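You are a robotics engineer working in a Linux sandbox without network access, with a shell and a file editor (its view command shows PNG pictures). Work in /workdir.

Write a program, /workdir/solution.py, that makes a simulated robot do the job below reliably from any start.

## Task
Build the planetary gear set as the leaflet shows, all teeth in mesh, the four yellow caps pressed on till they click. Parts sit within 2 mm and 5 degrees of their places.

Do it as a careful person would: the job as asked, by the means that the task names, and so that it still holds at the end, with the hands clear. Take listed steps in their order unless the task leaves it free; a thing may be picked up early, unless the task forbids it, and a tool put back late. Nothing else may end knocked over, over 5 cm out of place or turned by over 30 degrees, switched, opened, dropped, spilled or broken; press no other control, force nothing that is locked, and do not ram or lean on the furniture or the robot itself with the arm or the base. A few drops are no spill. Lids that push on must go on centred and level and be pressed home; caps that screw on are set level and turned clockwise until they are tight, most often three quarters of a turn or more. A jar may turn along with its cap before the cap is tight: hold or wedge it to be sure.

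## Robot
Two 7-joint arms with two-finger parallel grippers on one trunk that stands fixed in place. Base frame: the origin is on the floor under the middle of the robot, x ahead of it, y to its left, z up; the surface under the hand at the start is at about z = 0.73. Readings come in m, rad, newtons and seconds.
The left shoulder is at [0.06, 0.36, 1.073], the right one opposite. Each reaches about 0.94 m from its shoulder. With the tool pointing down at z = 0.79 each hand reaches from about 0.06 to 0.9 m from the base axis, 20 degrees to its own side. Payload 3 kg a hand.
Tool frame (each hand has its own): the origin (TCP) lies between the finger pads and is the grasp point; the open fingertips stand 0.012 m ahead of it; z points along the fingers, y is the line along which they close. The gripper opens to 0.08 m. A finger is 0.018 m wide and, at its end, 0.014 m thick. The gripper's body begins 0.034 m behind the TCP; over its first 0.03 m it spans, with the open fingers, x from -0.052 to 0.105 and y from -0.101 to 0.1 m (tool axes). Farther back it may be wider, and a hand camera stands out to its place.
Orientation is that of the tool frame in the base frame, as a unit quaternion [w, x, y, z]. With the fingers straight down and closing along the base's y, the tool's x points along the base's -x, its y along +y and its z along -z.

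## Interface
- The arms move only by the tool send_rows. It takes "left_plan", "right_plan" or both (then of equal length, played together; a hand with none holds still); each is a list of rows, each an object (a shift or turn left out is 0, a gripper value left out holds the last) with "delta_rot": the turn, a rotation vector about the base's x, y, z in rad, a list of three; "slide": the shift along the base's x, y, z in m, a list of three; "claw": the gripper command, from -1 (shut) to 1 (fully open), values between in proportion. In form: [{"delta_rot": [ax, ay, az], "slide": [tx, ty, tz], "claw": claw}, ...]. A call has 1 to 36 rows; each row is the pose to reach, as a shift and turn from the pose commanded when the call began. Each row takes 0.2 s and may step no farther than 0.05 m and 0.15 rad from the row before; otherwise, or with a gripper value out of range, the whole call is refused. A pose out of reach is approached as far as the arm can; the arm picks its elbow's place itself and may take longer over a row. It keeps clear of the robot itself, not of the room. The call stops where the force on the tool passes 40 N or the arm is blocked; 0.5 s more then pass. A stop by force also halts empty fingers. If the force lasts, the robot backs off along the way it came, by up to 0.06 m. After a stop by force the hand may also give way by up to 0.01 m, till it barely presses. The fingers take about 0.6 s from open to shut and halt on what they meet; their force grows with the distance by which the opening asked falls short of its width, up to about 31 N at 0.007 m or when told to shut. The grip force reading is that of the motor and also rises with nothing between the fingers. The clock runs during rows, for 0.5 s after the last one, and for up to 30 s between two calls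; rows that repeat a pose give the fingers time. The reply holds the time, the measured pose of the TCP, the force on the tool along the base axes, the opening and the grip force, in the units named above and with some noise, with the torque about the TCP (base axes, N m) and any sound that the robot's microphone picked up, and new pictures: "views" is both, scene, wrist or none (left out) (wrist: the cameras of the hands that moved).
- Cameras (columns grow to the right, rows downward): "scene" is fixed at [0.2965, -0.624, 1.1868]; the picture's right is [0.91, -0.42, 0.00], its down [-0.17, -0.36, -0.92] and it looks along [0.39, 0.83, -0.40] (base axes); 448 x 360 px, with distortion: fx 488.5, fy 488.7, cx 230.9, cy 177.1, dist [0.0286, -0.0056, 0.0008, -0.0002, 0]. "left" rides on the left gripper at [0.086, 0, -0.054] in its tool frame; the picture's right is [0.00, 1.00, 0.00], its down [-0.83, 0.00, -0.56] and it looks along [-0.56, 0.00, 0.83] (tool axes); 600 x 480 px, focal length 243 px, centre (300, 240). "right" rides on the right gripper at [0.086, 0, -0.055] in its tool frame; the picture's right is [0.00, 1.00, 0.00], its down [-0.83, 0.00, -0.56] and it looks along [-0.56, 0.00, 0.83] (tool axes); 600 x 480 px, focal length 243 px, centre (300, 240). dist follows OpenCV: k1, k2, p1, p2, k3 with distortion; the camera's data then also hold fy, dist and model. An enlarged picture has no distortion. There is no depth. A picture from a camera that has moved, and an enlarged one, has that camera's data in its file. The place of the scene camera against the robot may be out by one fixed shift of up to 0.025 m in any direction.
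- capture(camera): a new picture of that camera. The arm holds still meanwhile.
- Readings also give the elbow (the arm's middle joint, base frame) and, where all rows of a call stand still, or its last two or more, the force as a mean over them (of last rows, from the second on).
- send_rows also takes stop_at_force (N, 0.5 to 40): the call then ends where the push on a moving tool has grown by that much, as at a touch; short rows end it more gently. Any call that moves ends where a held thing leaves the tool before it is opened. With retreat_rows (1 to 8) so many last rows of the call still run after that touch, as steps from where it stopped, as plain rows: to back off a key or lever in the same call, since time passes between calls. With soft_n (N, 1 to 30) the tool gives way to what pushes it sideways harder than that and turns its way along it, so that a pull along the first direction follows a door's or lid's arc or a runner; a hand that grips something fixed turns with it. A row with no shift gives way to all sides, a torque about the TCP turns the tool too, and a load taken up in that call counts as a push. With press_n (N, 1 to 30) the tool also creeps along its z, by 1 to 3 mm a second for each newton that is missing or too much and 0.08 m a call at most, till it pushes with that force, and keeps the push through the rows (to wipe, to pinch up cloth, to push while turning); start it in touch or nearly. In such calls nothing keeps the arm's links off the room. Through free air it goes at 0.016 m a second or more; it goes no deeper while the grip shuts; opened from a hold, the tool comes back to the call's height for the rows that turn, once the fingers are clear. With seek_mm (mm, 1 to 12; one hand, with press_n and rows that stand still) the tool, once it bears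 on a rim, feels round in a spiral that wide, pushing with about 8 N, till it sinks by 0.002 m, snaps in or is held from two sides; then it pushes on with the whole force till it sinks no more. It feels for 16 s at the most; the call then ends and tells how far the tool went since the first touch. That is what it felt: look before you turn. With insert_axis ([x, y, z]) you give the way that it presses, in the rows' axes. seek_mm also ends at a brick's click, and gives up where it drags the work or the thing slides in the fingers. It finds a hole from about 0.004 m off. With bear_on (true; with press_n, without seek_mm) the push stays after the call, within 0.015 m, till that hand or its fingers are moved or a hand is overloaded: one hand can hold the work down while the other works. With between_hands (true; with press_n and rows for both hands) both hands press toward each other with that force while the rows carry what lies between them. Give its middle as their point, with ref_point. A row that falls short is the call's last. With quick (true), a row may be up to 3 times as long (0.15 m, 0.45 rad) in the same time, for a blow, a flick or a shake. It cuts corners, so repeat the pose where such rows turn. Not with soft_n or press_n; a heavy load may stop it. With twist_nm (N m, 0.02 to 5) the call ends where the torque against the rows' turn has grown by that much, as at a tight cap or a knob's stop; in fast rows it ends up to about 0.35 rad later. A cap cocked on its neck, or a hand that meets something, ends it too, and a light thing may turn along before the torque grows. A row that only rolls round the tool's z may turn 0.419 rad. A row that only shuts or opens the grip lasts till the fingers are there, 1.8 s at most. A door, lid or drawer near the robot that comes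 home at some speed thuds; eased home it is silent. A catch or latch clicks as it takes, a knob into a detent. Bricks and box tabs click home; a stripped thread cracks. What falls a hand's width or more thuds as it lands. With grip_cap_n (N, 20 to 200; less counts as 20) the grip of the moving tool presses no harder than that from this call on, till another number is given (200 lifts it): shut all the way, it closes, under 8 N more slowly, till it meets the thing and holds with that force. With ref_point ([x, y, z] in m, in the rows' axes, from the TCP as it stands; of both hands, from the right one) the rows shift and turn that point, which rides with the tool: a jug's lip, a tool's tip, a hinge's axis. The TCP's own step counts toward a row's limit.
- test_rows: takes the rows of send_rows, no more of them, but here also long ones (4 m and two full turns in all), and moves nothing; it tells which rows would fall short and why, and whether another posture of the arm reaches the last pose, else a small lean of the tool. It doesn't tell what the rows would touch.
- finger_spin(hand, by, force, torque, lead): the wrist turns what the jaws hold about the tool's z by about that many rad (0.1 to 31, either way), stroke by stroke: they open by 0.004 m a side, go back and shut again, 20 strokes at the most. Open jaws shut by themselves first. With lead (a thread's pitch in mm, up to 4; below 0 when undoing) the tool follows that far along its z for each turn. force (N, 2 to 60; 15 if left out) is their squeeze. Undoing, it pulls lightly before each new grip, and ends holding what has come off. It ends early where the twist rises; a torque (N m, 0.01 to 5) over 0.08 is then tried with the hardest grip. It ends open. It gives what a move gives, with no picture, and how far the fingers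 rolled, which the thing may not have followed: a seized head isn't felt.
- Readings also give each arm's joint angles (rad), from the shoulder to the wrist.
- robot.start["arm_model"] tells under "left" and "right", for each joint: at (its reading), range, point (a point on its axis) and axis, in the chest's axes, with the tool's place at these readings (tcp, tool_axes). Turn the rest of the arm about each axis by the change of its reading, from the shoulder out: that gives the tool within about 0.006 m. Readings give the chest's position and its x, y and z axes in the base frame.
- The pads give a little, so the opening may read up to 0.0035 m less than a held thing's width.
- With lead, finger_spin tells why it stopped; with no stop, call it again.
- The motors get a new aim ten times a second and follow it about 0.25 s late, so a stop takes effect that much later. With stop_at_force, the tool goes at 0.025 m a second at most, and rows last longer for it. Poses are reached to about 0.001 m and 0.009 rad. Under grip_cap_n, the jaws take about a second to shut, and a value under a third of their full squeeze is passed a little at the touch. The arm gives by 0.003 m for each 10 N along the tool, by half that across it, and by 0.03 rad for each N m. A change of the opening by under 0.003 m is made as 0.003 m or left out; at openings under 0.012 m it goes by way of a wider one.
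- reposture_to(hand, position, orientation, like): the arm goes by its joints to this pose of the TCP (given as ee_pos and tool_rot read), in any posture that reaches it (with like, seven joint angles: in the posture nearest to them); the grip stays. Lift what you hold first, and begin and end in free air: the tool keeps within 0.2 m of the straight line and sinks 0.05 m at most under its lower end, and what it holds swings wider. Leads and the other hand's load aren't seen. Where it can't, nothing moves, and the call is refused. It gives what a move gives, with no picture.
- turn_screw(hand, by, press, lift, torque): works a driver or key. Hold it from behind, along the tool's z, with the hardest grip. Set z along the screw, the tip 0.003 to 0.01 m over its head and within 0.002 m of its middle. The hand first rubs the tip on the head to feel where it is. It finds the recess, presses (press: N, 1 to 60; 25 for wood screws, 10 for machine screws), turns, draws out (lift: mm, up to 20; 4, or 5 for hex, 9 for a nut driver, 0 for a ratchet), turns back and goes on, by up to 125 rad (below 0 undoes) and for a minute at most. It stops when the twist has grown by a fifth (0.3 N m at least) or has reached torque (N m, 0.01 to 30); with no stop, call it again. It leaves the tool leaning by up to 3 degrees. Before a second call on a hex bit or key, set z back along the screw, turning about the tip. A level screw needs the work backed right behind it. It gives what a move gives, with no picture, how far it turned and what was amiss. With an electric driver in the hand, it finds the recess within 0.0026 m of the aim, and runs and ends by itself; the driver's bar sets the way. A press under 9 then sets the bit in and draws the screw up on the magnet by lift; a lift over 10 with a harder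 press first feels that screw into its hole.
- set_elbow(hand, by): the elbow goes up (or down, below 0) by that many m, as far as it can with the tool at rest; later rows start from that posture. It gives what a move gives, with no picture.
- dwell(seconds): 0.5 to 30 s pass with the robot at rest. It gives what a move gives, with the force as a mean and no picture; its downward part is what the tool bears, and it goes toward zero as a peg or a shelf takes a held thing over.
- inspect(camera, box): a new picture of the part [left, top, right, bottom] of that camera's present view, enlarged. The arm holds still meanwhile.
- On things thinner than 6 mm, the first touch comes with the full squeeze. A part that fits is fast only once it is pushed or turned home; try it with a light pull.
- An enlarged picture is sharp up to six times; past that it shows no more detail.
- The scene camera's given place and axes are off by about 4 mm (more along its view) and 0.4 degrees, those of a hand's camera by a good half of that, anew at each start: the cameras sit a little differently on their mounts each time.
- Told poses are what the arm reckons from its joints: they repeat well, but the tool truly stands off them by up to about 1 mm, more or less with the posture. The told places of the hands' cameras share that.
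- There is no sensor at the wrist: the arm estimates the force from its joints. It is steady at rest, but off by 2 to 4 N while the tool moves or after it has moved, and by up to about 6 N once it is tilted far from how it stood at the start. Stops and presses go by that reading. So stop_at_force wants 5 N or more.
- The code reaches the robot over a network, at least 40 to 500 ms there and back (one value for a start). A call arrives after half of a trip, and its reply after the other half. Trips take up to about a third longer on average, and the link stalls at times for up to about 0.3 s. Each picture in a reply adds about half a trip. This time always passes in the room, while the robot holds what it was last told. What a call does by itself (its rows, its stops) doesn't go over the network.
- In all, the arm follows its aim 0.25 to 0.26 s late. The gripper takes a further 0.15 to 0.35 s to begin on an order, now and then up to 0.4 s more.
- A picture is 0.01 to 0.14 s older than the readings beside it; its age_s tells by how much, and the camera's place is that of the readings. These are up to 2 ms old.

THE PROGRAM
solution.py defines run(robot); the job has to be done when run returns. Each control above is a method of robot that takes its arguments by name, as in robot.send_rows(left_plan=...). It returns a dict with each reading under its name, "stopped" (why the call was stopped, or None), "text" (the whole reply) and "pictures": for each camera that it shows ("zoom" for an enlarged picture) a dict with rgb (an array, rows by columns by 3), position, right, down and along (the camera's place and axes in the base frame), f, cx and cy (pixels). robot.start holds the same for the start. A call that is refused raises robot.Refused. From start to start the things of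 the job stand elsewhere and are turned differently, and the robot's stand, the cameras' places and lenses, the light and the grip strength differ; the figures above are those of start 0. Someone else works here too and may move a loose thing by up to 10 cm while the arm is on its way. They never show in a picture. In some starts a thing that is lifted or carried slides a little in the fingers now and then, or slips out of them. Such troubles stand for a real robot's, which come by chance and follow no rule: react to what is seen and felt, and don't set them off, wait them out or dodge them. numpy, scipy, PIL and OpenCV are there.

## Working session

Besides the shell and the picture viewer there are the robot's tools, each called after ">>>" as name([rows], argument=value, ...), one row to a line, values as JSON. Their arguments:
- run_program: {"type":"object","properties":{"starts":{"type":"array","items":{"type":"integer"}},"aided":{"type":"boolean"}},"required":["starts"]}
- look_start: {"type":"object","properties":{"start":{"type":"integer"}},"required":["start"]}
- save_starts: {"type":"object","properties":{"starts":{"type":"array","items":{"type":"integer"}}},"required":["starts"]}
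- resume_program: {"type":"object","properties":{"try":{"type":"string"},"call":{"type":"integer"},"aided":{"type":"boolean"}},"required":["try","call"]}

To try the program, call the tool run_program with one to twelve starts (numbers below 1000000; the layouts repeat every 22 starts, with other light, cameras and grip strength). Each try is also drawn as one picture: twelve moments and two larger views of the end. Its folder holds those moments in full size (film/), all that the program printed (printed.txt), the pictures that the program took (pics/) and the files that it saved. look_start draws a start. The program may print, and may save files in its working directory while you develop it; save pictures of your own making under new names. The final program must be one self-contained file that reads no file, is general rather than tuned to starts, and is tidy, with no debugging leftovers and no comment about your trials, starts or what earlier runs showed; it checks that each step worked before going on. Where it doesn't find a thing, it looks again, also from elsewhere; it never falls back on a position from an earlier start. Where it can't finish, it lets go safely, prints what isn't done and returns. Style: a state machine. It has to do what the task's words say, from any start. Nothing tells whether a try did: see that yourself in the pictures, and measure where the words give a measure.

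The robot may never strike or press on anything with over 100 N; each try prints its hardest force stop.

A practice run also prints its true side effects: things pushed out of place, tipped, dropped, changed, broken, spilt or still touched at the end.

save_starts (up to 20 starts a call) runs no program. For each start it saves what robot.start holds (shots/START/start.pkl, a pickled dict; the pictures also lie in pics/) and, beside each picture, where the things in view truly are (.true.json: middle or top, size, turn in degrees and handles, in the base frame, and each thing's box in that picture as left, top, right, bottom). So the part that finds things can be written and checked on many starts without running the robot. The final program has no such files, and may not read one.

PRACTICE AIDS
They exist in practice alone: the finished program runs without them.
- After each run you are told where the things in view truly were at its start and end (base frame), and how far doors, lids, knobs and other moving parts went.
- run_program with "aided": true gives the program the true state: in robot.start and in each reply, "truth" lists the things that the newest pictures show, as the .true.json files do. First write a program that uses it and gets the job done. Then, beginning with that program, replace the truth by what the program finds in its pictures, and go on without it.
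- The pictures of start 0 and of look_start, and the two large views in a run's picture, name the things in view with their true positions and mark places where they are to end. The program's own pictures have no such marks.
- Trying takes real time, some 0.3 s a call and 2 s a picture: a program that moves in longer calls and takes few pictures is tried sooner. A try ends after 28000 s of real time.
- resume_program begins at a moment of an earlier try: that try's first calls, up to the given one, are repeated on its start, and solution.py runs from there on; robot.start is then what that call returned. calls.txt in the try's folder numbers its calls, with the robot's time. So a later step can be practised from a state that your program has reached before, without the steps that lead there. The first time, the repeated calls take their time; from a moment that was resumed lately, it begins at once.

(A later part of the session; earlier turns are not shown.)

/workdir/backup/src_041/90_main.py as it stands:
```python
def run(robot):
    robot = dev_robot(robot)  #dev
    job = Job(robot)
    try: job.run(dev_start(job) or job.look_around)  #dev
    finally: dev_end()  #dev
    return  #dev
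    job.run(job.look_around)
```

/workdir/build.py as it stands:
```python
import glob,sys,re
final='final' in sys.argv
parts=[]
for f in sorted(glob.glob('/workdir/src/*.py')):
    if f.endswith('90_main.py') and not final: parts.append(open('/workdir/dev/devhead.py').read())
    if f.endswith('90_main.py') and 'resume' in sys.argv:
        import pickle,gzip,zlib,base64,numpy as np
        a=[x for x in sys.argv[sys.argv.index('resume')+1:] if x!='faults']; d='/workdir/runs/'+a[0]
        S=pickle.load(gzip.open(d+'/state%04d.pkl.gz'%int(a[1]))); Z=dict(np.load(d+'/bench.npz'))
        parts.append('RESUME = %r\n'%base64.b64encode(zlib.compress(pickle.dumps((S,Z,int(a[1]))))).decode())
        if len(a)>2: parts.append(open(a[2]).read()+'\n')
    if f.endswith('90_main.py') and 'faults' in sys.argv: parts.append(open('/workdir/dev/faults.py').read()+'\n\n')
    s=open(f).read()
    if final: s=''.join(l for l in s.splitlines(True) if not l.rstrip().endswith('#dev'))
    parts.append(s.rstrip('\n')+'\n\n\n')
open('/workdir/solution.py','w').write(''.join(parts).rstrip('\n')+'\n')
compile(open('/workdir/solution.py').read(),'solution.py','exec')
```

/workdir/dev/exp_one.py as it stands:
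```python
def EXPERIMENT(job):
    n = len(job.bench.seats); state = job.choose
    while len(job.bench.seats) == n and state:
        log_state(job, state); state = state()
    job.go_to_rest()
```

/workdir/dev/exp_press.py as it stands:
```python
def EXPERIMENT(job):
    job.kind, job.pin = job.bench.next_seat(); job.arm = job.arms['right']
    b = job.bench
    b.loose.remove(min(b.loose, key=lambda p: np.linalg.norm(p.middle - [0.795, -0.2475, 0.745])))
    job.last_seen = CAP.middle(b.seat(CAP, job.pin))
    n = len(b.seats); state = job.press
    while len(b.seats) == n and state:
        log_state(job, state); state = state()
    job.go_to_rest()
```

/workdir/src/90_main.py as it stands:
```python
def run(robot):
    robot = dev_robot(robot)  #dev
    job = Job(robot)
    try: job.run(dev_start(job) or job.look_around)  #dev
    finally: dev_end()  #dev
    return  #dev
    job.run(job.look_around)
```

```bash
cd /workdir && cat src/55_plan.py && ls runs | tail -30
```

```text
# ---------------------------------------------------------------- planning how to take and set down a part

SEATING_PLAY, PARKING_PLAY = 2.5 * MM, 4.5 * MM   # how far each finger draws back to let go


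def parking_leans(kind):
    """The pitches at which the tool can put a part on the table; a plate on edge keeps the hand well above it."""
    return rad(np.arange(-85, 61, 5) if kind is PLATE else np.arange(-50, 31, 5))


def remaining_tilt(kind, held, leans):
    """The tilt that a held part has when the tool is pitched by each of the leans."""
    upward = -np.sin(leans) * held.axis[0] - np.cos(leans) * held.axis[2]
    return np.arccos(np.clip(np.abs(upward) if kind.two_sided else upward, -1, 1))


def tilt_cost(kind, tilt):
    """What remains to be done for a part that is let go at this tilt: it tips upright, lies down or stays."""
    if kind is PLATE:
        return np.interp(deg(tilt), [0, 15, 60, 72, 80], [0, 0.2, 1, 2, 8])
    return np.interp(deg(tilt), [0, 15, 28, 45, 75, 90, 105, 120, 135, 180], [0, 0.2, 1, 4, 4, 4, 4.4, 5.5, 8, 8])


class Hold:
    """One way to pinch a part: its pose in the tool's frame, its width there, and the widest that the fingers pass."""

    GRIP, RELEASE = 0.0, 1   # the opening that is asked for to hold the part, and which way it changes to let go

    def __init__(self, kind, pose, width, widest, cost, period=0.0):
        self.pose, self.width, self.widest, self.cost = pose, width, widest, cost
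        self.period = period   # the turn about the part's axis after which it can be had again; 0: any
        self.parking_cost = 3.5 + tilt_cost(kind, remaining_tilt(kind, pose, parking_leans(kind))).min()

    def opening(self, play, passing=True):
        """An opening with this play on each side: of all that the fingers pass, or just of what they hold."""
        return max((self.widest if passing else self.width) + 2 * play, 12.5 * MM)

    def reads_as(self, gap):
        return -3.6 * MM < gap - self.width < 2 * MM

    def is_empty(self, gap):
        return abs(gap - self.GRIP) < 2.5 * MM

    def loosened(self, gap, wanted):
        """The wanted opening, or one that surely frees the part if that is too near the present one."""
        return gap + self.RELEASE * max(self.RELEASE * (wanted - gap), 4 * MM)


class SpreadHold(Hold):
    """The backs of the fingers press outward in a part's bore, so that a heavy ring hangs from its middle."""

    GRIP, RELEASE = WIDE_OPEN, -1

    def opening(self, play, passing=True):
        return self.width - 2 * (play + 2 * MM)


class AskewHold(Hold):
    """The pads pinch a part across opposite rims, and it may turn between them."""

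    def reads_as(self, gap):
        return not self.is_empty(gap) and gap < self.width + 2 * MM


def holds_by_band(kind, band):
    length = band.high - band.low
    pad = lattice(span(-10.5, 10.5, 3), [0], span(-10, 13.5, 3)) * MM
    steepest = 85 if kind is PLATE else 140 if kind.two_sided else 180
    for pitch, across, depth in lattice(np.arange(-175, 181, 5), [-6, -3, 0, 3, 6], np.arange(2, 13, 1.5)):
        R = turn([0, rad(pitch), 0]) @ DOWN
        pose = Pose([across * MM, 0, depth * MM] - R[:, 2] * (band.low + band.high) / 2, R)
        x, _, z = pose(np.outer(np.linspace(band.low, band.high, 21), UP)).T
        contact = length * np.mean((np.abs(x) < 8 * MM) & (z > -5 * MM) & (z < 11.5 * MM))
        x, _, z = pose.local(pad).T
        on_wider_piece = band.radius < 0.9 * kind.radius and np.any((z > 0) & (z < band.low) & (abs(x) < kind.radius))
        if contact > min(0.6 * length, 4.5 * MM) and not on_wider_piece and abs(pitch) <= steepest:
            widest = kind.radius if abs(pitch) > 35 and steepest == 180 else band.radius
            cost = band.cost + 2 * max(0, 1 - contact / min(length, 11 * MM)) + 0.4 * (across / 6) ** 2
            yield Hold(kind, pose, 2 * band.radius, 2 * widest, cost)


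def holds_by_ends(kind):
    shallowest = max(12, kind.bands[0].radius / MM + 5)
    for sign, across, depth in lattice([-1, 1], [-8, -4, 0, 4, 8], np.arange(4, shallowest + 0.1, 2)):
        pose = kind.with_middle(np.array([across, 0, depth]) * MM, turn([sign * np.pi / 2, 0, 0]))
        yield Hold(kind, pose, kind.height, kind.height, 0.5 + (across / 8) ** 2 + (max(depth - 5, 0) / 6) ** 2)


def holds_by_arm():
    """For a plate that lies upside down: the pads pinch the end of an arm, so that it can be turned over."""
    for sign, pitch, depth in lattice([-1, 1], np.arange(100, 201, 5), [4, 7, 10]):
        R = turn([0, sign * rad(pitch), 0]) @ DOWN
        end = np.array([-28.5 * sign, 0, 2.4]) * MM
        yield Hold(PLATE, Pose(UP * depth * MM - R @ end, R), 17 * MM, 17 * MM, depth / 10, PLATE.period)


def holds_in_ring():
    """The fingertips end just over the teeth, inside the collar."""
    for pitch, short in lattice(rad(np.arange(-20, 21, 5)), [0, 3]):
        R = turn([0, pitch, 0]) @ DOWN
        depth = (7.5 + short + 9 * abs(np.sin(pitch))) * MM
        yield SpreadHold(RING, Pose(UP * depth - R[:, 2] * 24 * MM, R), 70 * MM, 70 * MM, 0.3 * short + 4 * abs(pitch))


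@functools.lru_cache(maxsize=None)
def holds_of(kind):
    if kind is RING:
        return list(holds_in_ring())
    holds = [hold for band in kind.bands for hold in holds_by_band(kind, band)]
    return holds + list(holds_by_arm() if kind is PLATE else holds_by_ends(kind))


@functools.lru_cache(maxsize=None)
def askew_holds_of(kind):
    """Holds that are only good for taking a part out of a tight place."""
    holds = []
    for skew, pitch, across, depth in lattice(span(-80, 80, 10), np.arange(0, 360, 7.5), [-6, 0, 6], [4, 7, 10]):
        pose = kind.with_middle(np.array([across, 0, depth]) * MM, turn([0, rad(pitch), 0]) @ turn([rad(skew), 0, 0]))
        points = pose(kind.outline)
        x, y, z = points[np.argsort(points[:, 1])[[0, -1]]].T
        width, offset = round(np.ptp(y), 4), np.hypot(np.ptp(x), np.ptp(z))
        if np.all((np.abs(x) < 8.5 * MM) & (z > -5 * MM) & (z < 11.5 * MM)) and offset < 0.7 * width < 42 * MM:
            holds.append(AskewHold(kind, pose.shifted([0, -y.mean(), 0]), width, width, 2 * offset / width))
    return holds


def tools_around(target, spins, held):
    """Tool poses (origins, axes) that put a held part at the target, for each spin about the part's axis."""
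    R = target.R @ turn(np.outer(spins, UP)) @ held.R.T
    return target.p - R @ held.p, R


def way_in(R):
    """The direction, as nearly upward as may be, from which open fingers come without touching the part."""
    closing = R[..., 1]
    return unit(UP - closing * closing[..., 2:])


def crowding(relief, p, R, gap, approach=()):
    """How far hand poses must rise to be clear of the relief, and a cost for how close they come to it."""
    fingers = finger_points(gap)
    rise = np.maximum(0.8 * MM - relief.clearance(p, R, fingers, 1 * MM),
                      1.5 * MM - relief.clearance(p, R, BODY, 4 * MM)).clip(0)
    cost = np.full(len(p), np.inf)
    near = rise < 7 * MM
    p, R = p[near] + np.outer(rise[near], UP), R[near]
    close = relief.clearance(p, R, fingers, 2 * MM)
    cost[near] = (0.3 * (close < 2 * MM) + 0.5 * (close < 0) + 0.3 * (relief.clearance(p, R, fingers, 5 * MM) < 0)
                  + 0.5 * (relief.clearance(p, R, BODY, 12 * MM) < 0))
    for back in approach:
        cost[near] += np.where(relief.clearance(p + back * way_in(R), R, fingers, 1 * MM) < 0.8 * MM, np.inf, 0)
    return rise, cost


@dataclasses.dataclass
class Option:
    """A pose for one hand, and what it costs."""
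    cost: float
    side: str
    tool: Pose
    gap: float = None       # an empty hand goes there with this opening, a full one lets go with it
    rise: float = 0.0       # how far above the pose the hand has to let go
    hold: Hold = None
    spin: float = 0.0
    direct: bool = False    # whether a grasp leads straight on to the part's seat

    def resembles(self, other):
        return (self.side == other.side and np.trace(self.tool.R.T @ other.tool.R) > 2.85
                and np.linalg.norm(self.tool.p - other.tool.p) < 0.1)


def ranked(cost, side, p, R, gap=None, rise=None):
    return [Option(cost[i], side, Pose(p[i], R[i]), gap, 0.0 if rise is None else rise[i])
            for i in np.argsort(cost) if np.isfinite(cost[i])]


def grasp_options(side, part, holds, relief):
    """All the ways in which this hand can get one of the holds on the part where it lies."""
    kind, target = part.kind, part.pose
    if kind is PLATE:
        spins = rad(np.arange(0, 360, 15))
    else:
        level = np.cross(UP, target.axis) if np.sin(target.tilt) > 0.035 else np.cross(UP, target.p - SHOULDERS[side])
        spins = rad(np.arange(0, 360, 10)) + np.arctan2(-level @ target.R[:, 0], level @ target.R[:, 1])
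    used, found = [], []
    for hold in holds:
        p, R = tools_around(target, spins, hold.pose)
        fits = (R[:, 2, 0] > -np.sin(rad(36))) & (R[:, 2, 2] < -np.cos(rad(53))) & (np.abs(R[:, 2, 1]) < 0.4)
        if hold.period:
            fits &= np.abs(wrap(spins, hold.period)) < rad(1)
        used += [hold] * fits.sum()
        found.append((spins[fits], p[fits], R[fits]))
    if not used:
        return []
    spin, p, R = (np.concatenate(column) for column in zip(*found))
    cost = posture_cost(side, p, R) + [hold.cost for hold in used] + 8 * R[:, 2, 1] ** 2 + 0.6 * R[:, 2, 0] ** 2
    options = []
    for play, extra in ((3.5 * MM, 0), (2 * MM, 0.6)):
        gaps = np.array([hold.opening(play) for hold in used])
        for gap in np.unique(gaps):
            index = np.flatnonzero((gaps == gap) & np.isfinite(cost))
            index = index[relief.clearance(p[index], R[index], finger_points(gap)[::7], 1 * MM) > 0]
            rise, crowded = crowding(relief, p[index], R[index], gap, (6 * MM, 15 * MM))
            clear = (rise == 0) & np.isfinite(crowded)
            options += [Option(cost[i] + extra + c, side, Pose(p[i], R[i]), gap, hold=used[i], spin=spin[i])
                        for i, c in zip(index[clear], crowded[clear])]
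    return options


def seating_options(side, kind, held, gap, seat, relief):
    """All the ways in which this hand can put the held part on its seat and open to the gap, the best first."""
    pitch = np.arccos(np.clip(-held.axis[2], -1, 1))
    if pitch > rad(27):
        return []
    spins = rad(np.arange(0, 360, 7.5)) - np.arctan2(held.R[1, 0], held.R[1, 1])
    p, R = tools_around(seat, np.arange(4) * np.pi / 2 if kind is PLATE else spins, held)
    rise, crowded = crowding(relief, p, R, gap)
    cost = posture_cost(side, p, R) + crowded + (1 if kind is CAP else 0.15) * rise / MM + (pitch / rad(13)) ** 2
    return ranked(np.where((rise > 1.5 * MM) & (kind is CAP), np.inf, cost), side, p, R, gap, rise)


def parking_options(side, kind, held, gap, spot, relief):
    """All the ways in which this hand can put the held part down at the spot, the best first."""
    leans = parking_leans(kind)
    fine = span(leans[0], leans[-1], rad(1))
    leans = np.unique([*leans, fine[np.argmin(remaining_tilt(kind, held, fine))]])
    lean, yaw = lattice(leans, rad(np.arange(0, 360, 15))).T
    R = tool_axes(yaw, lean)
    p = spot - R @ kind.middle(held)
    p[:, 2] = spot[2] - (held(kind.outline) @ R[:, 2].T).min(axis=0)
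    rise, crowded = crowding(relief, p, R, gap)
    cost = (posture_cost(side, p, R) + crowded + 0.4 * rise / MM + 0.3 * lean ** 2
            + tilt_cost(kind, remaining_tilt(kind, held, lean)))
    return ranked(cost, side, p, R, gap, rise)


def plans_for(part, holds, seat, relief):
    """Grasps of the part. Each leads on to the seat, or else to the table for a better grasp."""
    plans = []
    for side in SHOULDERS:
        seating_cost = {}
        for grasp in grasp_options(side, part, holds, relief):
            hold, spin = grasp.hold, round(grasp.spin % (np.pi / 2), 3) if part.kind is PLATE else 0.0
            if (hold, spin) not in seating_cost:
                held, gap = hold.pose @ Pose(R=turn(UP * -spin)), hold.opening(SEATING_PLAY, passing=False)
                seatings = seating_options(side, part.kind, held, gap, seat.shifted(-UP * 0.7 * MM), relief)
                seating_cost[hold, spin] = seatings[0].cost if seatings else np.inf
            grasp.direct = seating_cost[hold, spin] < hold.parking_cost
            grasp.cost += min(seating_cost[hold, spin], hold.parking_cost)
            plans.append(grasp)
    return plans


def way_out(part, relief):
    """A short level shift of a part that meets the least on the way and leaves it the most room."""
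    ways = np.array([heading(angle) for angle in rad(np.arange(0, 360, 15))])
    around = np.concatenate([part.middle + ways * (part.kind.size + margin) for margin in (4 * MM, 10 * MM, 16 * MM)])

    def hindrance(shift):
        path = part.outline + np.outer([0.25, 0.5, 1], shift)[:, None]
        return 10 * np.mean(relief.over(path, -1 * MM) < -2 * MM) + np.mean(relief.over(around + shift) < 0)

    return min(16 * MM * ways, key=hindrance)


def dragging_options(side, part, shift, relief, relief_with_part):
    """All the ways in which this hand can set its shut fingertips on a part and shift them, the best first."""
    offsets = span(-part.kind.size - 6 * MM, part.kind.size + 6 * MM, part.kind.size / 4)
    yaw, x, y = lattice(rad(np.arange(0, 360, 15)), offsets, offsets).T
    p, R = part.middle + np.column_stack([x, y, 0 * x]), tool_axes(yaw)
    p[:, 2] -= relief_with_part.clearance(p, R, lattice(span(-6, 6, 1.5), span(-11, 11, 1.5), [12]) * MM, 0)
    cost = np.hypot(x, y) / (10 * MM) + (part.outline[:, 2].max() + 12 * MM - p[:, 2]) / (3 * MM)
    for place in (p, p + shift / 2, p + shift):
        rise, crowded = crowding(relief, place, R, 0)
        cost += np.where(rise > 0, np.inf, crowded + posture_cost(side, place, R))
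    return ranked(cost, side, p, R, 0)


def view_options(arm, point, distance, relief, yaws=None, pitches=(-15, 0, 15, 30), angles=(12, 25, 38), avoid=()):
    """Poses from which the hand's camera sees the point steeply, from about the distance and not as in `avoid`."""
    if yaws is None:
        yaws = bearing_of(arm.side, point) + rad(np.arange(-120, 121, 30))
    yaw, pitch, angle, factor = lattice(yaws, rad(pitches), rad(angles), [1, 1.2, 1.45, 1.75, 2.1]).T
    R = tool_axes(yaw, pitch)
    ray = R[:, :, 2] * np.cos(angle)[:, None] - R[:, :, 0] * np.sin(angle)[:, None]
    p = point - ray * (distance * factor)[:, None] - R @ arm.mount.p
    cost = (posture_cost(arm.side, p, R) + ((pitch + angle) / rad(40)) ** 2 + 3 * np.log(factor) + pitch ** 2
            + 0.1 * np.abs(wrap(yaw - lean_and_yaw(arm.pose.R)[1])))
    for earlier in avoid:
        cost += 3 * np.exp(-np.sum((ray - unit(point - earlier)) ** 2, axis=1) / 0.15)
    open_or_shut = np.vstack([arm.hand_points(WIDE_OPEN), finger_points(0)])
    cost[relief.clearance(p, R, open_or_shut, 10 * MM) < 15 * MM] = np.inf
    return ranked(cost, arm.side, p, R)


036_start96
036_start97
036_start98
036_start99
037_start92
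038_start92
039_start102
039_start103
039_start104
039_start105
039_start106
039_start107
039_start108
039_start109
039_start110
039_start111
039_start112
039_start92
040_start0
040_start1
040_start10
040_start11
040_start2
040_start3
040_start4
040_start5
040_start6
040_start7
040_start8
040_start9
```

```bash
cd /workdir && python3 build.py resume 040_start2 167 dev/exp_one.py && ls -la solution.py && grep -n "^== " runs/040_start2/log.txt | tail -30
```

```text
-rw-r--r-- 1 agent agent 232752 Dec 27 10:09 solution.py
1:== look_around None None call 0 t 0 rt 0
111:== choose None None call 139 t 209.4 rt 274
117:== take thrust ring None call 144 t 224.8 rt 289
124:== carry thrust ring None call 150 t 231.0 rt 297
132:== recover thrust ring None call 156 t 239.1 rt 307
134:== check thrust ring None call 157 t 240.8 rt 308
140:== locate thrust ring None call 161 t 244.8 rt 314
147:== choose thrust ring None call 167 t 254.2 rt 330
149:== start_afresh thrust ring None call 167 t 254.2 rt 335
152:== look_around None None call 169 t 263.9 rt 342
250:== choose None None call 297 t 440.8 rt 556
252:== start_afresh thrust ring None call 297 t 440.8 rt 557
255:== look_around None None call 299 t 448.6 rt 563
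367:== choose None None call 439 t 651.2 rt 808
369:== start_afresh thrust ring None call 439 t 651.2 rt 809
372:== look_around None None call 441 t 658.8 rt 814
475:== choose None None call 574 t 839.3 rt 1039
477:== start_afresh thrust ring None call 574 t 839.3 rt 1041
480:== report None None call 576 t 847.8 rt 1047
```

>>> resume_program(try="040_start2", call=167)

```text
start 2: the program ran to its end; ended at 321 s after 32 calls; force stops 0; side effects: none; picture: runs/041_start2/film.png
truly, at the start (base frame, m): planet carrier middle [0.67, 0.035, 0.77], turned -90.0 degrees; thrust ring middle [0.636, 0.2, 0.749], turned -92.0 degrees; sun gear middle [0.834, 0.158, 0.751], turned -71.0 degrees; ring gear middle [0.75, 0.363, 0.754], turned -92.0 degrees; carrier plate middle [0.71, 0.221, 0.746], turned -171.0 degrees; pilot bearing middle [0.605, 0.295, 0.744], turned 174.0 degrees; flanged bush middle [0.68, -0.248, 0.748], turned -102.0 degrees; planet gear middle [0.577, -0.135, 0.742], turned -108.0 degrees; flanged bush middle [0.587, -0.27, 0.748], turned -170.0 degrees; planet gear middle [0.818, -0.242, 0.746], turned 105.0 degrees; flanged bush middle [0.714, -0.144, 0.748], turned 102.0 degrees; planet gear middle [0.742, -0.366, 0.741], turned 35.0 degrees; flanged bush middle [0.679, -0.308, 0.748], turned -115.0 degrees; planet gear middle [0.577, -0.193, 0.743], turned 129.0 degrees; retaining cap middle [0.821, -0.198, 0.745], turned -2.0 degrees; retaining cap middle [0.677, -0.106, 0.745], turned -34.0 degrees
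truly, at the end (base frame, m): planet carrier middle [0.67, 0.035, 0.77], turned -90.0 degrees; thrust ring middle [0.67, 0.035, 0.764], turned 145.0 degrees; sun gear middle [0.834, 0.158, 0.751], turned -71.0 degrees; ring gear middle [0.75, 0.363, 0.754], turned -92.0 degrees; carrier plate middle [0.71, 0.221, 0.746], turned -171.0 degrees; pilot bearing middle [0.605, 0.295, 0.744], turned 174.0 degrees; flanged bush middle [0.68, -0.248, 0.748], turned -102.0 degrees; planet gear middle [0.577, -0.135, 0.742], turned -108.0 degrees; flanged bush middle [0.587, -0.27, 0.748], turned -170.0 degrees; planet gear middle [0.818, -0.242, 0.746], turned 105.0 degrees; flanged bush middle [0.714, -0.144, 0.748], turned 102.0 degrees; planet gear middle [0.742, -0.366, 0.741], turned 35.0 degrees; flanged bush middle [0.679, -0.308, 0.748], turned -115.0 degrees; planet gear middle [0.577, -0.193, 0.743], turned 129.0 degrees; retaining cap middle [0.821, -0.198, 0.745], turned -2.0 degrees; retaining cap middle [0.677, -0.106, 0.745], turned -34.0 degrees
```

```bash
cd /workdir && cat runs/041_start2/log.txt | cut -c1-220; python3 build.py resume 040_start3 223 dev/exp_one.py && echo built
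```

```text
stock [('ring ', [750, 362, 754], 1), ('carri', [710, 220, 747], 0), ('pilot', [604, 295, 745], 1), ('sun g', [834, 158, 751], 23), ('plane', [818, -242, 746], 0), ('plane', [578, -192, 743], 24), ('plane', [577, -135, 7
== experiment None None call 167 t 0 rt 250
== choose None None call 167 t 0 rt 250
== drag thrust ring None call 167 t 0 rt 252
 #168 l t258 p [660.4  17.5 867.6] e [0.4 0.  0.9] 0.2 F [-0.7, -2.2, -0.3] gap 0.0/20N el 19/247 j 0.4,0.7,0.1   
 #170 l t264 p [687.6  59.9 790.6] e [-0.2 -0.1  0.4] 0.5 F [-1.1, -1.4, 1.0] gap 0.0/19N el -46/195 j 0.7,0.9,-0.3   
   drag [681.44  50.4  764.32] [ 8.   13.86  0.  ] cost 1.7
 #171 l t267 p [688.6  59.2 778.4] e [ 0.8 -0.8  2.2] 0.3 F [-1.1, -2.5, 1.9] gap 0.0/19N el -45/193 j 0.7,0.9,-0.3 stop_at_force STOP row 8 (left hand): the force on the tool changed by as much as was asked; the command
 #172 l t270 p [696.5  71.4 778.4] e [-0.1 -1.7  0. ] 0.5 F [-1.3, -4.7, 6.0] gap 0.0/20N el -45/199 j 0.7,0.9,-0.3 press_n  
 #173 l t272 p [695.7  73.3 823.9] e [-0.8  1.9 -4.5] 0.2 F [0.6, -1.8, -1.1] gap 0.0/20N el -44/205 j 0.7,0.8,-0.3   
== locate thrust ring None call 173 t 271.7 rt 277
 #175 l t274 p [742.8  69.8 870.2] e [-0.   1.1  0.2] 0.4 F [-1.1, -1.5, -1.4] gap 0.0/19N el -33/216 j 0.6,0.9,-0.3   
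   examine [689.44  64.25 764.32] thrust ring [(0.42, 83, np.float64(-18.3)), (0.65, 2, np.float64(0.6)), (0.65, 2, np.float64(0.6)), (0.65, 2, np.float64(0.7)), (0.27, 44, np.float64(23.8))]
   v0 thrust ring q 0.65 n 186 at [689.4  63.5 765.3] tilt 2.0 examine hover 0.6 support 0.91
 #178 l t281 p [681.4  45.2 858.6] e [ 0.5 -1.  -0.1] 0.3 F [0.4, -1.5, -1.9] gap 0.0/19N el 18/255 j 0.4,0.7,0.1   
   examine [689.44  64.25 764.32] thrust ring [(0.72, 0, np.float64(-0.0)), (0.72, 0, np.float64(0.2)), (0.72, 0, np.float64(0.1)), (0.72, 1, np.float64(0.2)), (0.37, 19, np.float64(11.3)), (0.72, 0, np.float64(0.1))]
   v1 thrust ring q 0.72 n 204 at [689.7  63.6 764.5] tilt 0.3 examine hover 0.2 support 1.00
== choose thrust ring None call 179 t 280.9 rt 292
 #180 l t288 p [ 380.   361.  1030.1] e [0.  1.  0.1] 0.2 F [0.3, -2.3, 0.4] gap 0.0/20N el 19/379 j 0.1,-0.7,-0.1   
 #181 r t290 p [ 380.2 -359.9 1030.5] e [-0.1  0.   0. ] 0.0 F [0.7, 0.6, 2.5] gap 33.5/0N el -8/-352 j -0.0,-0.7,0.0   
 #183 r t295 p [691.2  66.6 805.5] e [-0.5  0.8  0. ] 0.2 F [-0.4, 1.2, 0.8] gap 33.5/0N el 31/-210 j 0.4,1.0,0.2   
   plan right cost 2.3 direct True tilt 0 pitch 0 held [ 3.  0. 13.] lean 0 roll -0 twist 10 gap 33.0
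== take thrust ring None call 183 t 295.2 rt 305
   v2 thrust ring q 0.65 n 93 at [690.   64.  764.5] tilt 0.3 pregrasp shift [0.36 0.48 0.05]
 #185 r t297 p [691.2  66.3 796. ] e [-0.9  0.1  0.4] 0.2 F [-0.3, -0.2, 2.7] gap 33.5/0N el 30/-209 j 0.4,1.1,0.2   
 #186 r t299 p [692.2  65.9 774.9] e [ 0.  -0.2 -0.7] 0.3 F [0.1, 2.6, 3.4] gap 33.5/0N el 30/-207 j 0.4,1.1,0.2 stop_at_force  
 #187 r t300 p [692.4  65.7 774.9] e [ 0.2 -0.2  0. ] 0.0 F [0.0, 2.3, 3.3] gap 24.7/25N el 30/-207 j 0.4,1.1,0.2   
 #188 r t302 p [692.8  65.4 820.8] e [ 0.4 -0.3  0.2] 0.0 F [1.1, 1.1, 2.1] gap 24.7/25N el 30/-212 j 0.4,1.0,0.3   
   v3 thrust ring q 0.68 n 163 at [690.4  63.9 810.2] tilt 0.1 held moved [-0.51 -0.09 -0.08] 0.3
== carry thrust ring None call 189 t 301.9 rt 315
 #191 r t305 p [672.   36.4 828.1] e [-0.7 -0.1  0.4] 0.3 F [-0.5, 0.2, 0.6] gap 24.7/25N el 37/-232 j 0.4,0.9,0.3   
== line_up thrust ring None call 191 t 304.6 rt 319
   v4 thrust ring q 0.66 n 163 at [669.8  34.7 817. ] tilt 0.3 held moved [ 0.28  0.26 -0.3 ] 0.1
   v4 carrier q 0.62 n 614 at [670.1  35.8 770. ] tilt 0.0 carrier moved [ 0.43  0.96 -0.26] 0.14
   off [-0.31 -1.11  1.  ] askew 0.3 phase -165
 #193 r t306 p [672.   37.6 826.9] e [-0.8  0.3  0.2] 0.3 F [0.7, 1.1, 1.0] gap 24.7/25N el 35/-230 j 0.4,0.9,0.2   
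   v5 thrust ring q 0.65 n 163 at [670.1  36.2 815.9] tilt 0.3 held moved [ 0.09  0.09 -0.1 ] 0.1
   v5 carrier q 0.65 n 624 at [670.2  35.7 770. ] tilt 0.0 carrier moved [ 0.05 -0.11  0.02] 0.03
   off [-0.08  0.46 -0.12] askew 0.3 phase -165
== insert thrust ring None call 194 t 306.2 rt 324
 #195 r t312 p [672.7  37.2 778.4] e [-0.1  0.1  0.5] 0.3 F [-1.4, 0.7, 2.1] gap 24.7/25N el 35/-223 j 0.4,1.0,0.2 stop_at_force  
   above seat 3.6 [-0.11  0.08  3.55]
 #196 r t313 p [672.6  37.2 778.3] e [-0.1  0.  -0.1] 0.0 F [-1.4, 0.7, 2.2] gap 30.8/0N el 35/-223 j 0.4,1.0,0.2   
 #197 r t316 p [672.6  37.1 851.4] e [ 0.  -0.1  0.1] 0.0 F [-1.3, 0.7, 2.5] gap 30.8/0N el 34/-232 j 0.4,0.8,0.3   
== check thrust ring None call 197 t 316.1 rt 338
   v6 carrier q 0.67 n 726 at [670.2  35.8 770. ] tilt 0.0 carrier moved [-0.02  0.11 -0.  ] 0.01
   v6 thrust ring q 0.69 n 73 at [670.2  35.7 764.2] tilt 0.2 seat off [ 0.03 -0.11  0.14] height 0.05
PRINT The thrust ring is in place.
 #199 r t321 p [ 379.4 -359.6 1030.3] e [-0.6  0.4  0.3] 0.5 F [1.2, 1.1, 0.5] gap 30.8/0N el -10/-350 j -0.0,-0.7,0.0   
built
```

>>> resume_program(try="040_start3", call=223)

```text
start 3: the program ran to its end; ended at 448 s after 66 calls; force stops 0; side effects: none; picture: runs/042_start3/film.png
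truly, at the start (base frame, m): planet carrier middle [0.578, 0.127, 0.77], turned -16.0 degrees; thrust ring middle [0.587, 0.292, 0.749], turned -92.0 degrees; sun gear middle [0.591, 0.453, 0.754], turned 29.0 degrees; ring gear middle [0.699, 0.487, 0.754], turned 9.0 degrees; carrier plate middle [0.737, 0.258, 0.746], turned 80.0 degrees; pilot bearing middle [0.524, 0.394, 0.739], turned -57.0 degrees; flanged bush middle [0.662, -0.088, 0.748], turned -19.0 degrees; planet gear middle [0.652, -0.152, 0.746], turned 81.0 degrees; flanged bush middle [0.756, -0.244, 0.748], turned -92.0 degrees; planet gear middle [0.787, -0.156, 0.743], turned -171.0 degrees; flanged bush middle [0.529, -0.225, 0.743], turned 51.0 degrees; planet gear middle [0.579, -0.163, 0.746], turned -79.0 degrees; flanged bush middle [0.722, -0.028, 0.748], turned 28.0 degrees; planet gear middle [0.76, 0.029, 0.741], turned -113.0 degrees; retaining cap middle [0.619, 0.014, 0.745], turned 98.0 degrees; retaining cap middle [0.592, -0.054, 0.745], turned -58.0 degrees
truly, at the end (base frame, m): planet carrier middle [0.578, 0.127, 0.77], turned -15.0 degrees; thrust ring middle [0.578, 0.127, 0.764], turned -41.0 degrees; sun gear middle [0.578, 0.127, 0.781], turned -38.0 degrees; ring gear middle [0.699, 0.487, 0.754], turned 9.0 degrees; carrier plate middle [0.737, 0.258, 0.746], turned 80.0 degrees; pilot bearing middle [0.524, 0.394, 0.739], turned -57.0 degrees; flanged bush middle [0.607, 0.119, 0.771], turned 55.0 degrees; planet gear middle [0.652, -0.152, 0.746], turned 81.0 degrees; flanged bush middle [0.756, -0.244, 0.748], turned -92.0 degrees; planet gear middle [0.787, -0.156, 0.743], turned -171.0 degrees; flanged bush middle [0.529, -0.225, 0.743], turned 51.0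 degrees; planet gear middle [0.579, -0.163, 0.746], turned -79.0 degrees; flanged bush middle [0.722, -0.028, 0.748], turned 28.0 degrees; planet gear middle [0.76, 0.029, 0.741], turned -113.0 degrees; retaining cap middle [0.619, 0.014, 0.745], turned 98.0 degrees; retaining cap middle [0.592, -0.054, 0.745], turned -58.0 degrees
```

```bash
cd /workdir && grep -E "^==|drag|STOP|PRINT|examine hover" runs/042_start3/log.txt | cut -c1-200; python3 build.py resume 040_start9 259 dev/exp_one.py && echo built
```

```text
== experiment None None call 223 t 0 rt 357
== choose None None call 223 t 0 rt 357
== drag bush 0 call 223 t 0 rt 358
   drag [605.88 134.11 769.66] [15.45  4.14  0.  ] cost 1.1
== locate bush 0 call 229 t 358.4 rt 375
   v0 bush q 0.67 n 137 at [616.3 137.3 769.8] tilt 99.0 examine hover -0.3 support 1.12
== choose bush 0 call 232 t 360.1 rt 379
== take bush 0 call 235 t 366.8 rt 387
== set_down bush 0 call 241 t 373.4 rt 401
== locate bush 0 call 247 t 383.2 rt 422
   v4 bush q 0.77 n 163 at [401.5  26.6 737.8] tilt 102.6 examine hover -0.3 support 1.28
== choose bush 0 call 250 t 384.9 rt 425
== take bush 0 call 253 t 392.3 rt 433
== set_down bush 0 call 259 t 398.5 rt 442
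== locate bush 0 call 266 t 410.4 rt 462
   v8 bush q 0.72 n 207 at [398.1  22.4 739.4] tilt 0.3 examine hover 0.1 support 1.21
== choose bush 0 call 270 t 416.0 rt 470
== take bush 0 call 273 t 423.0 rt 479
== carry bush 0 call 279 t 429.4 rt 490
== line_up bush 0 call 281 t 432.9 rt 497
== insert bush 0 call 284 t 434.9 rt 502
== check bush 0 call 287 t 443.6 rt 514
PRINT The bush is in place.
built
```

>>> resume_program(try="040_start9", call=259)

```text
start 9: the program ran to its end; ended at 496 s after 73 calls; force stops 0; side effects: none; picture: runs/043_start9/film.png
truly, at the start (base frame, m): planet carrier middle [0.687, 0.044, 0.77], turned -63.0 degrees; thrust ring middle [0.64, 0.19, 0.749], turned -90.0 degrees; sun gear middle [0.702, 0.322, 0.754], turned 106.0 degrees; ring gear middle [0.844, 0.348, 0.752], turned 13.0 degrees; carrier plate middle [0.758, 0.208, 0.746], turned 101.0 degrees; pilot bearing middle [0.617, 0.269, 0.744], turned -12.0 degrees; flanged bush middle [0.764, -0.238, 0.748], turned -82.0 degrees; planet gear middle [0.805, -0.125, 0.746], turned -174.0 degrees; flanged bush middle [0.789, -0.17, 0.748], turned -83.0 degrees; planet gear middle [0.825, -0.269, 0.746], turned 119.0 degrees; flanged bush middle [0.671, -0.223, 0.748], turned 171.0 degrees; planet gear middle [0.611, -0.078, 0.743], turned -105.0 degrees; flanged bush middle [0.576, -0.237, 0.739], turned -170.0 degrees; planet gear middle [0.597, -0.18, 0.746], turned 141.0 degrees; retaining cap middle [0.617, -0.326, 0.745], turned 44.0 degrees; retaining cap middle [0.751, -0.149, 0.745], turned -84.0 degrees
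truly, at the end (base frame, m): planet carrier middle [0.687, 0.044, 0.77], turned -63.0 degrees; thrust ring middle [0.687, 0.044, 0.764], turned -95.0 degrees; sun gear middle [0.687, 0.044, 0.781], turned 94.0 degrees; ring gear middle [0.844, 0.348, 0.752], turned 13.0 degrees; carrier plate middle [0.758, 0.208, 0.746], turned 101.0 degrees; pilot bearing middle [0.617, 0.269, 0.744], turned -12.0 degrees; flanged bush middle [0.7, 0.017, 0.771], turned 7.0 degrees; planet gear middle [0.805, -0.125, 0.746], turned -174.0 degrees; flanged bush middle [0.66, 0.031, 0.771], turned -94.0 degrees; planet gear middle [0.825, -0.269, 0.746], turned 119.0 degrees; flanged bush middle [0.714, 0.058, 0.771], turned -172.0 degrees; planet gear middle [0.611, -0.078, 0.743], turned -105.0 degrees; flanged bush middle [0.674, 0.071, 0.771], turned 152.0 degrees; planet gear middle [0.597, -0.18, 0.746], turned 141.0 degrees; retaining cap middle [0.617, -0.326, 0.745], turned 44.0 degrees; retaining cap middle [0.751, -0.149, 0.745], turned -84.0 degrees
```

```bash
cd /workdir && grep -E "^==|drag|STOP|PRINT" runs/043_start9/log.txt | cut -c1-160 | head -30; python3 build.py resume 036_start92 430 dev/exp_press.py && echo built
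```

```text
== experiment None None call 259 t 0 rt 422
== choose None None call 259 t 0 rt 422
== drag bush 3 call 259 t 0 rt 424
   drag [737.29 108.64 739.13] [15.45  4.14  0.  ] cost 0.1
== locate bush 3 call 266 t 399.1 rt 444
== choose bush 3 call 269 t 400.7 rt 448
== take bush 3 call 273 t 409.4 rt 456
== set_down bush 3 call 279 t 415.2 rt 467
== locate bush 3 call 286 t 427.0 rt 495
== choose bush 3 call 289 t 428.6 rt 499
== take bush 3 call 292 t 435.8 rt 507
== set_down bush 3 call 298 t 441.6 rt 517
== locate bush 3 call 305 t 453.1 rt 537
== choose bush 3 call 308 t 456.1 rt 542
== take bush 3 call 312 t 469.1 rt 558
== carry bush 3 call 318 t 475.2 rt 569
== line_up bush 3 call 320 t 478.0 rt 575
== insert bush 3 call 327 t 482.9 rt 589
== check bush 3 call 330 t 491.0 rt 602
PRINT The bush is in place.
built
```

>>> resume_program(try="036_start92", call=430)

```text
start 92: the program ran to its end; ended at 722 s after 9 calls; force stops 0; side effects: none; picture: runs/044_start92/film.png
truly, at the start (base frame, m): planet carrier middle [0.725, 0.079, 0.77], turned -11.0 degrees; thrust ring middle [0.64, 0.24, 0.749], turned -90.0 degrees; sun gear middle [0.84, 0.262, 0.751], turned 104.0 degrees; ring gear middle [0.605, 0.411, 0.754], turned -34.0 degrees; carrier plate middle [0.74, 0.473, 0.746], turned -7.0 degrees; pilot bearing middle [0.834, 0.341, 0.743], turned 176.0 degrees; flanged bush middle [0.575, -0.262, 0.739], turned 78.0 degrees; planet gear middle [0.636, -0.313, 0.743], turned 99.0 degrees; flanged bush middle [0.605, -0.025, 0.743], turned -11.0 degrees; planet gear middle [0.618, -0.14, 0.746], turned -122.0 degrees; flanged bush middle [0.604, -0.09, 0.748], turned -148.0 degrees; planet gear middle [0.843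, -0.206, 0.745], turned -34.0 degrees; flanged bush middle [0.694, -0.063, 0.748], turned -18.0 degrees; planet gear middle [0.644, -0.239, 0.746], turned 70.0 degrees; retaining cap middle [0.872, -0.156, 0.738], turned -150.0 degrees; retaining cap middle [0.833, -0.3, 0.745], turned -163.0 degrees
truly, at the end (base frame, m): planet carrier middle [0.725, 0.079, 0.77], turned -11.0 degrees; sun gear middle [0.725, 0.079, 0.781], turned -13.0 degrees; ring gear middle [0.725, 0.08, 0.777], turned -92.0 degrees; carrier plate middle [0.725, 0.079, 0.788], turned -101.0 degrees; pilot bearing middle [0.834, 0.341, 0.743], turned 176.0 degrees; planet gear middle [0.719, 0.05, 0.773], turned 93.0 degrees; planet gear middle [0.731, 0.108, 0.773], turned -163.0 degrees; planet gear middle [0.755, 0.074, 0.773], turned 55.0 degrees; retaining cap middle [0.872, -0.156, 0.738], turned -150.0 degrees; retaining cap middle [0.833, -0.3, 0.745], turned -163.0 degrees; retaining cap middle [0.754, 0.074, 0.792], turned 70.0 degrees; retaining cap middle [0.76, -0.16, 0.745], turned -129.0 degrees; yellow test lead middle [0.703, -0.38, 0.733]; ring gear parts board middle [0.71, 0.34, 0.74], turned -90.0 degrees; blue test lead middle [0.703, -0.44, 0.733]
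```

```bash
cd /workdir && cat runs/044_start92/log.txt | cut -c1-200 | tail -20; awk 'length>120 && !/#dev$/ {print FILENAME": "FNR}' src/*.py; python3 build.py && echo built
```

```text
stock [('pilot', [833, 342, 743], 33), ('cap', [795, -248, 745], 0), ('cap', [834, -299, 746], 0), ('cap', [761, -159, 746], 0), ('cap', [873, -157, 737], 90)] missing []
== experiment None None call 430 t 0 rt 1
== press cap 2 call 430 t 0 rt 1
 #431 r t702 p [ 379.  -359.6 1029.2] e [-1.   0.4 -0.8] 0.3 F [0.5, 0.8, -1.2] gap 20.3/0N el 3/-363 j 0.0,-0.7,-0.0   
 #432 l t704 p [ 379.7  359.9 1029.4] e [ 0.2  0.1 -0.1] 0.1 F [0.3, -0.7, 0.2] gap 0.0/21N el -69/291 j -0.3,-0.7,0.3   
 #434 l t708 p [754.   73.5 822.6] e [ 0.4 -0.2  0.3] 0.4 F [0.3, -0.6, 0.1] gap 0.0/22N el 56/295 j 0.1,1.0,0.4   
 #435 l t710 p [753.6  74.4 814.2] e [-0.   0.7 -0.1] 0.3 F [-0.1, 0.2, 0.6] gap 0.0/22N el 56/295 j 0.1,1.0,0.4 stop_at_force  
 #436 l t715 p [754.2  73.9 810.8] e [ 0.6 -0.5 -3.4] 0.3 F [-9.4, 4.6, 24.2] gap 0.0/21N el 55/294 j 0.1,1.0,0.4 press_n  ['heard: snap']
 #437 l t717 p [753.3  74.2 847.6] e [ -0.9   0.3 -13.2] 0.3 F [0.4, -1.5, 0.2] gap 0.0/21N el 55/297 j 0.1,1.0,0.4   
== check cap 2 call 437 t 716.7 rt 40
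   v0 carrier q 0.56 n 695 at [724.3  79.7 770.1] tilt 0.0 carrier moved [0.13 0.23 0.32] 0.06
   v0 cap q 0.76 n 51 at [753.1  74.1 793.1] tilt 0.5 seat off [-0.69  0.24  1.  ] height 0.09
PRINT The cap is in place.
 #439 l t721 p [ 379.5  360.1 1029. ] e [-0.5  0.1 -1. ] 0.4 F [0.1, -1.3, -1.2] gap 0.0/21N el -70/290 j -0.3,-0.7,0.3   
built
```

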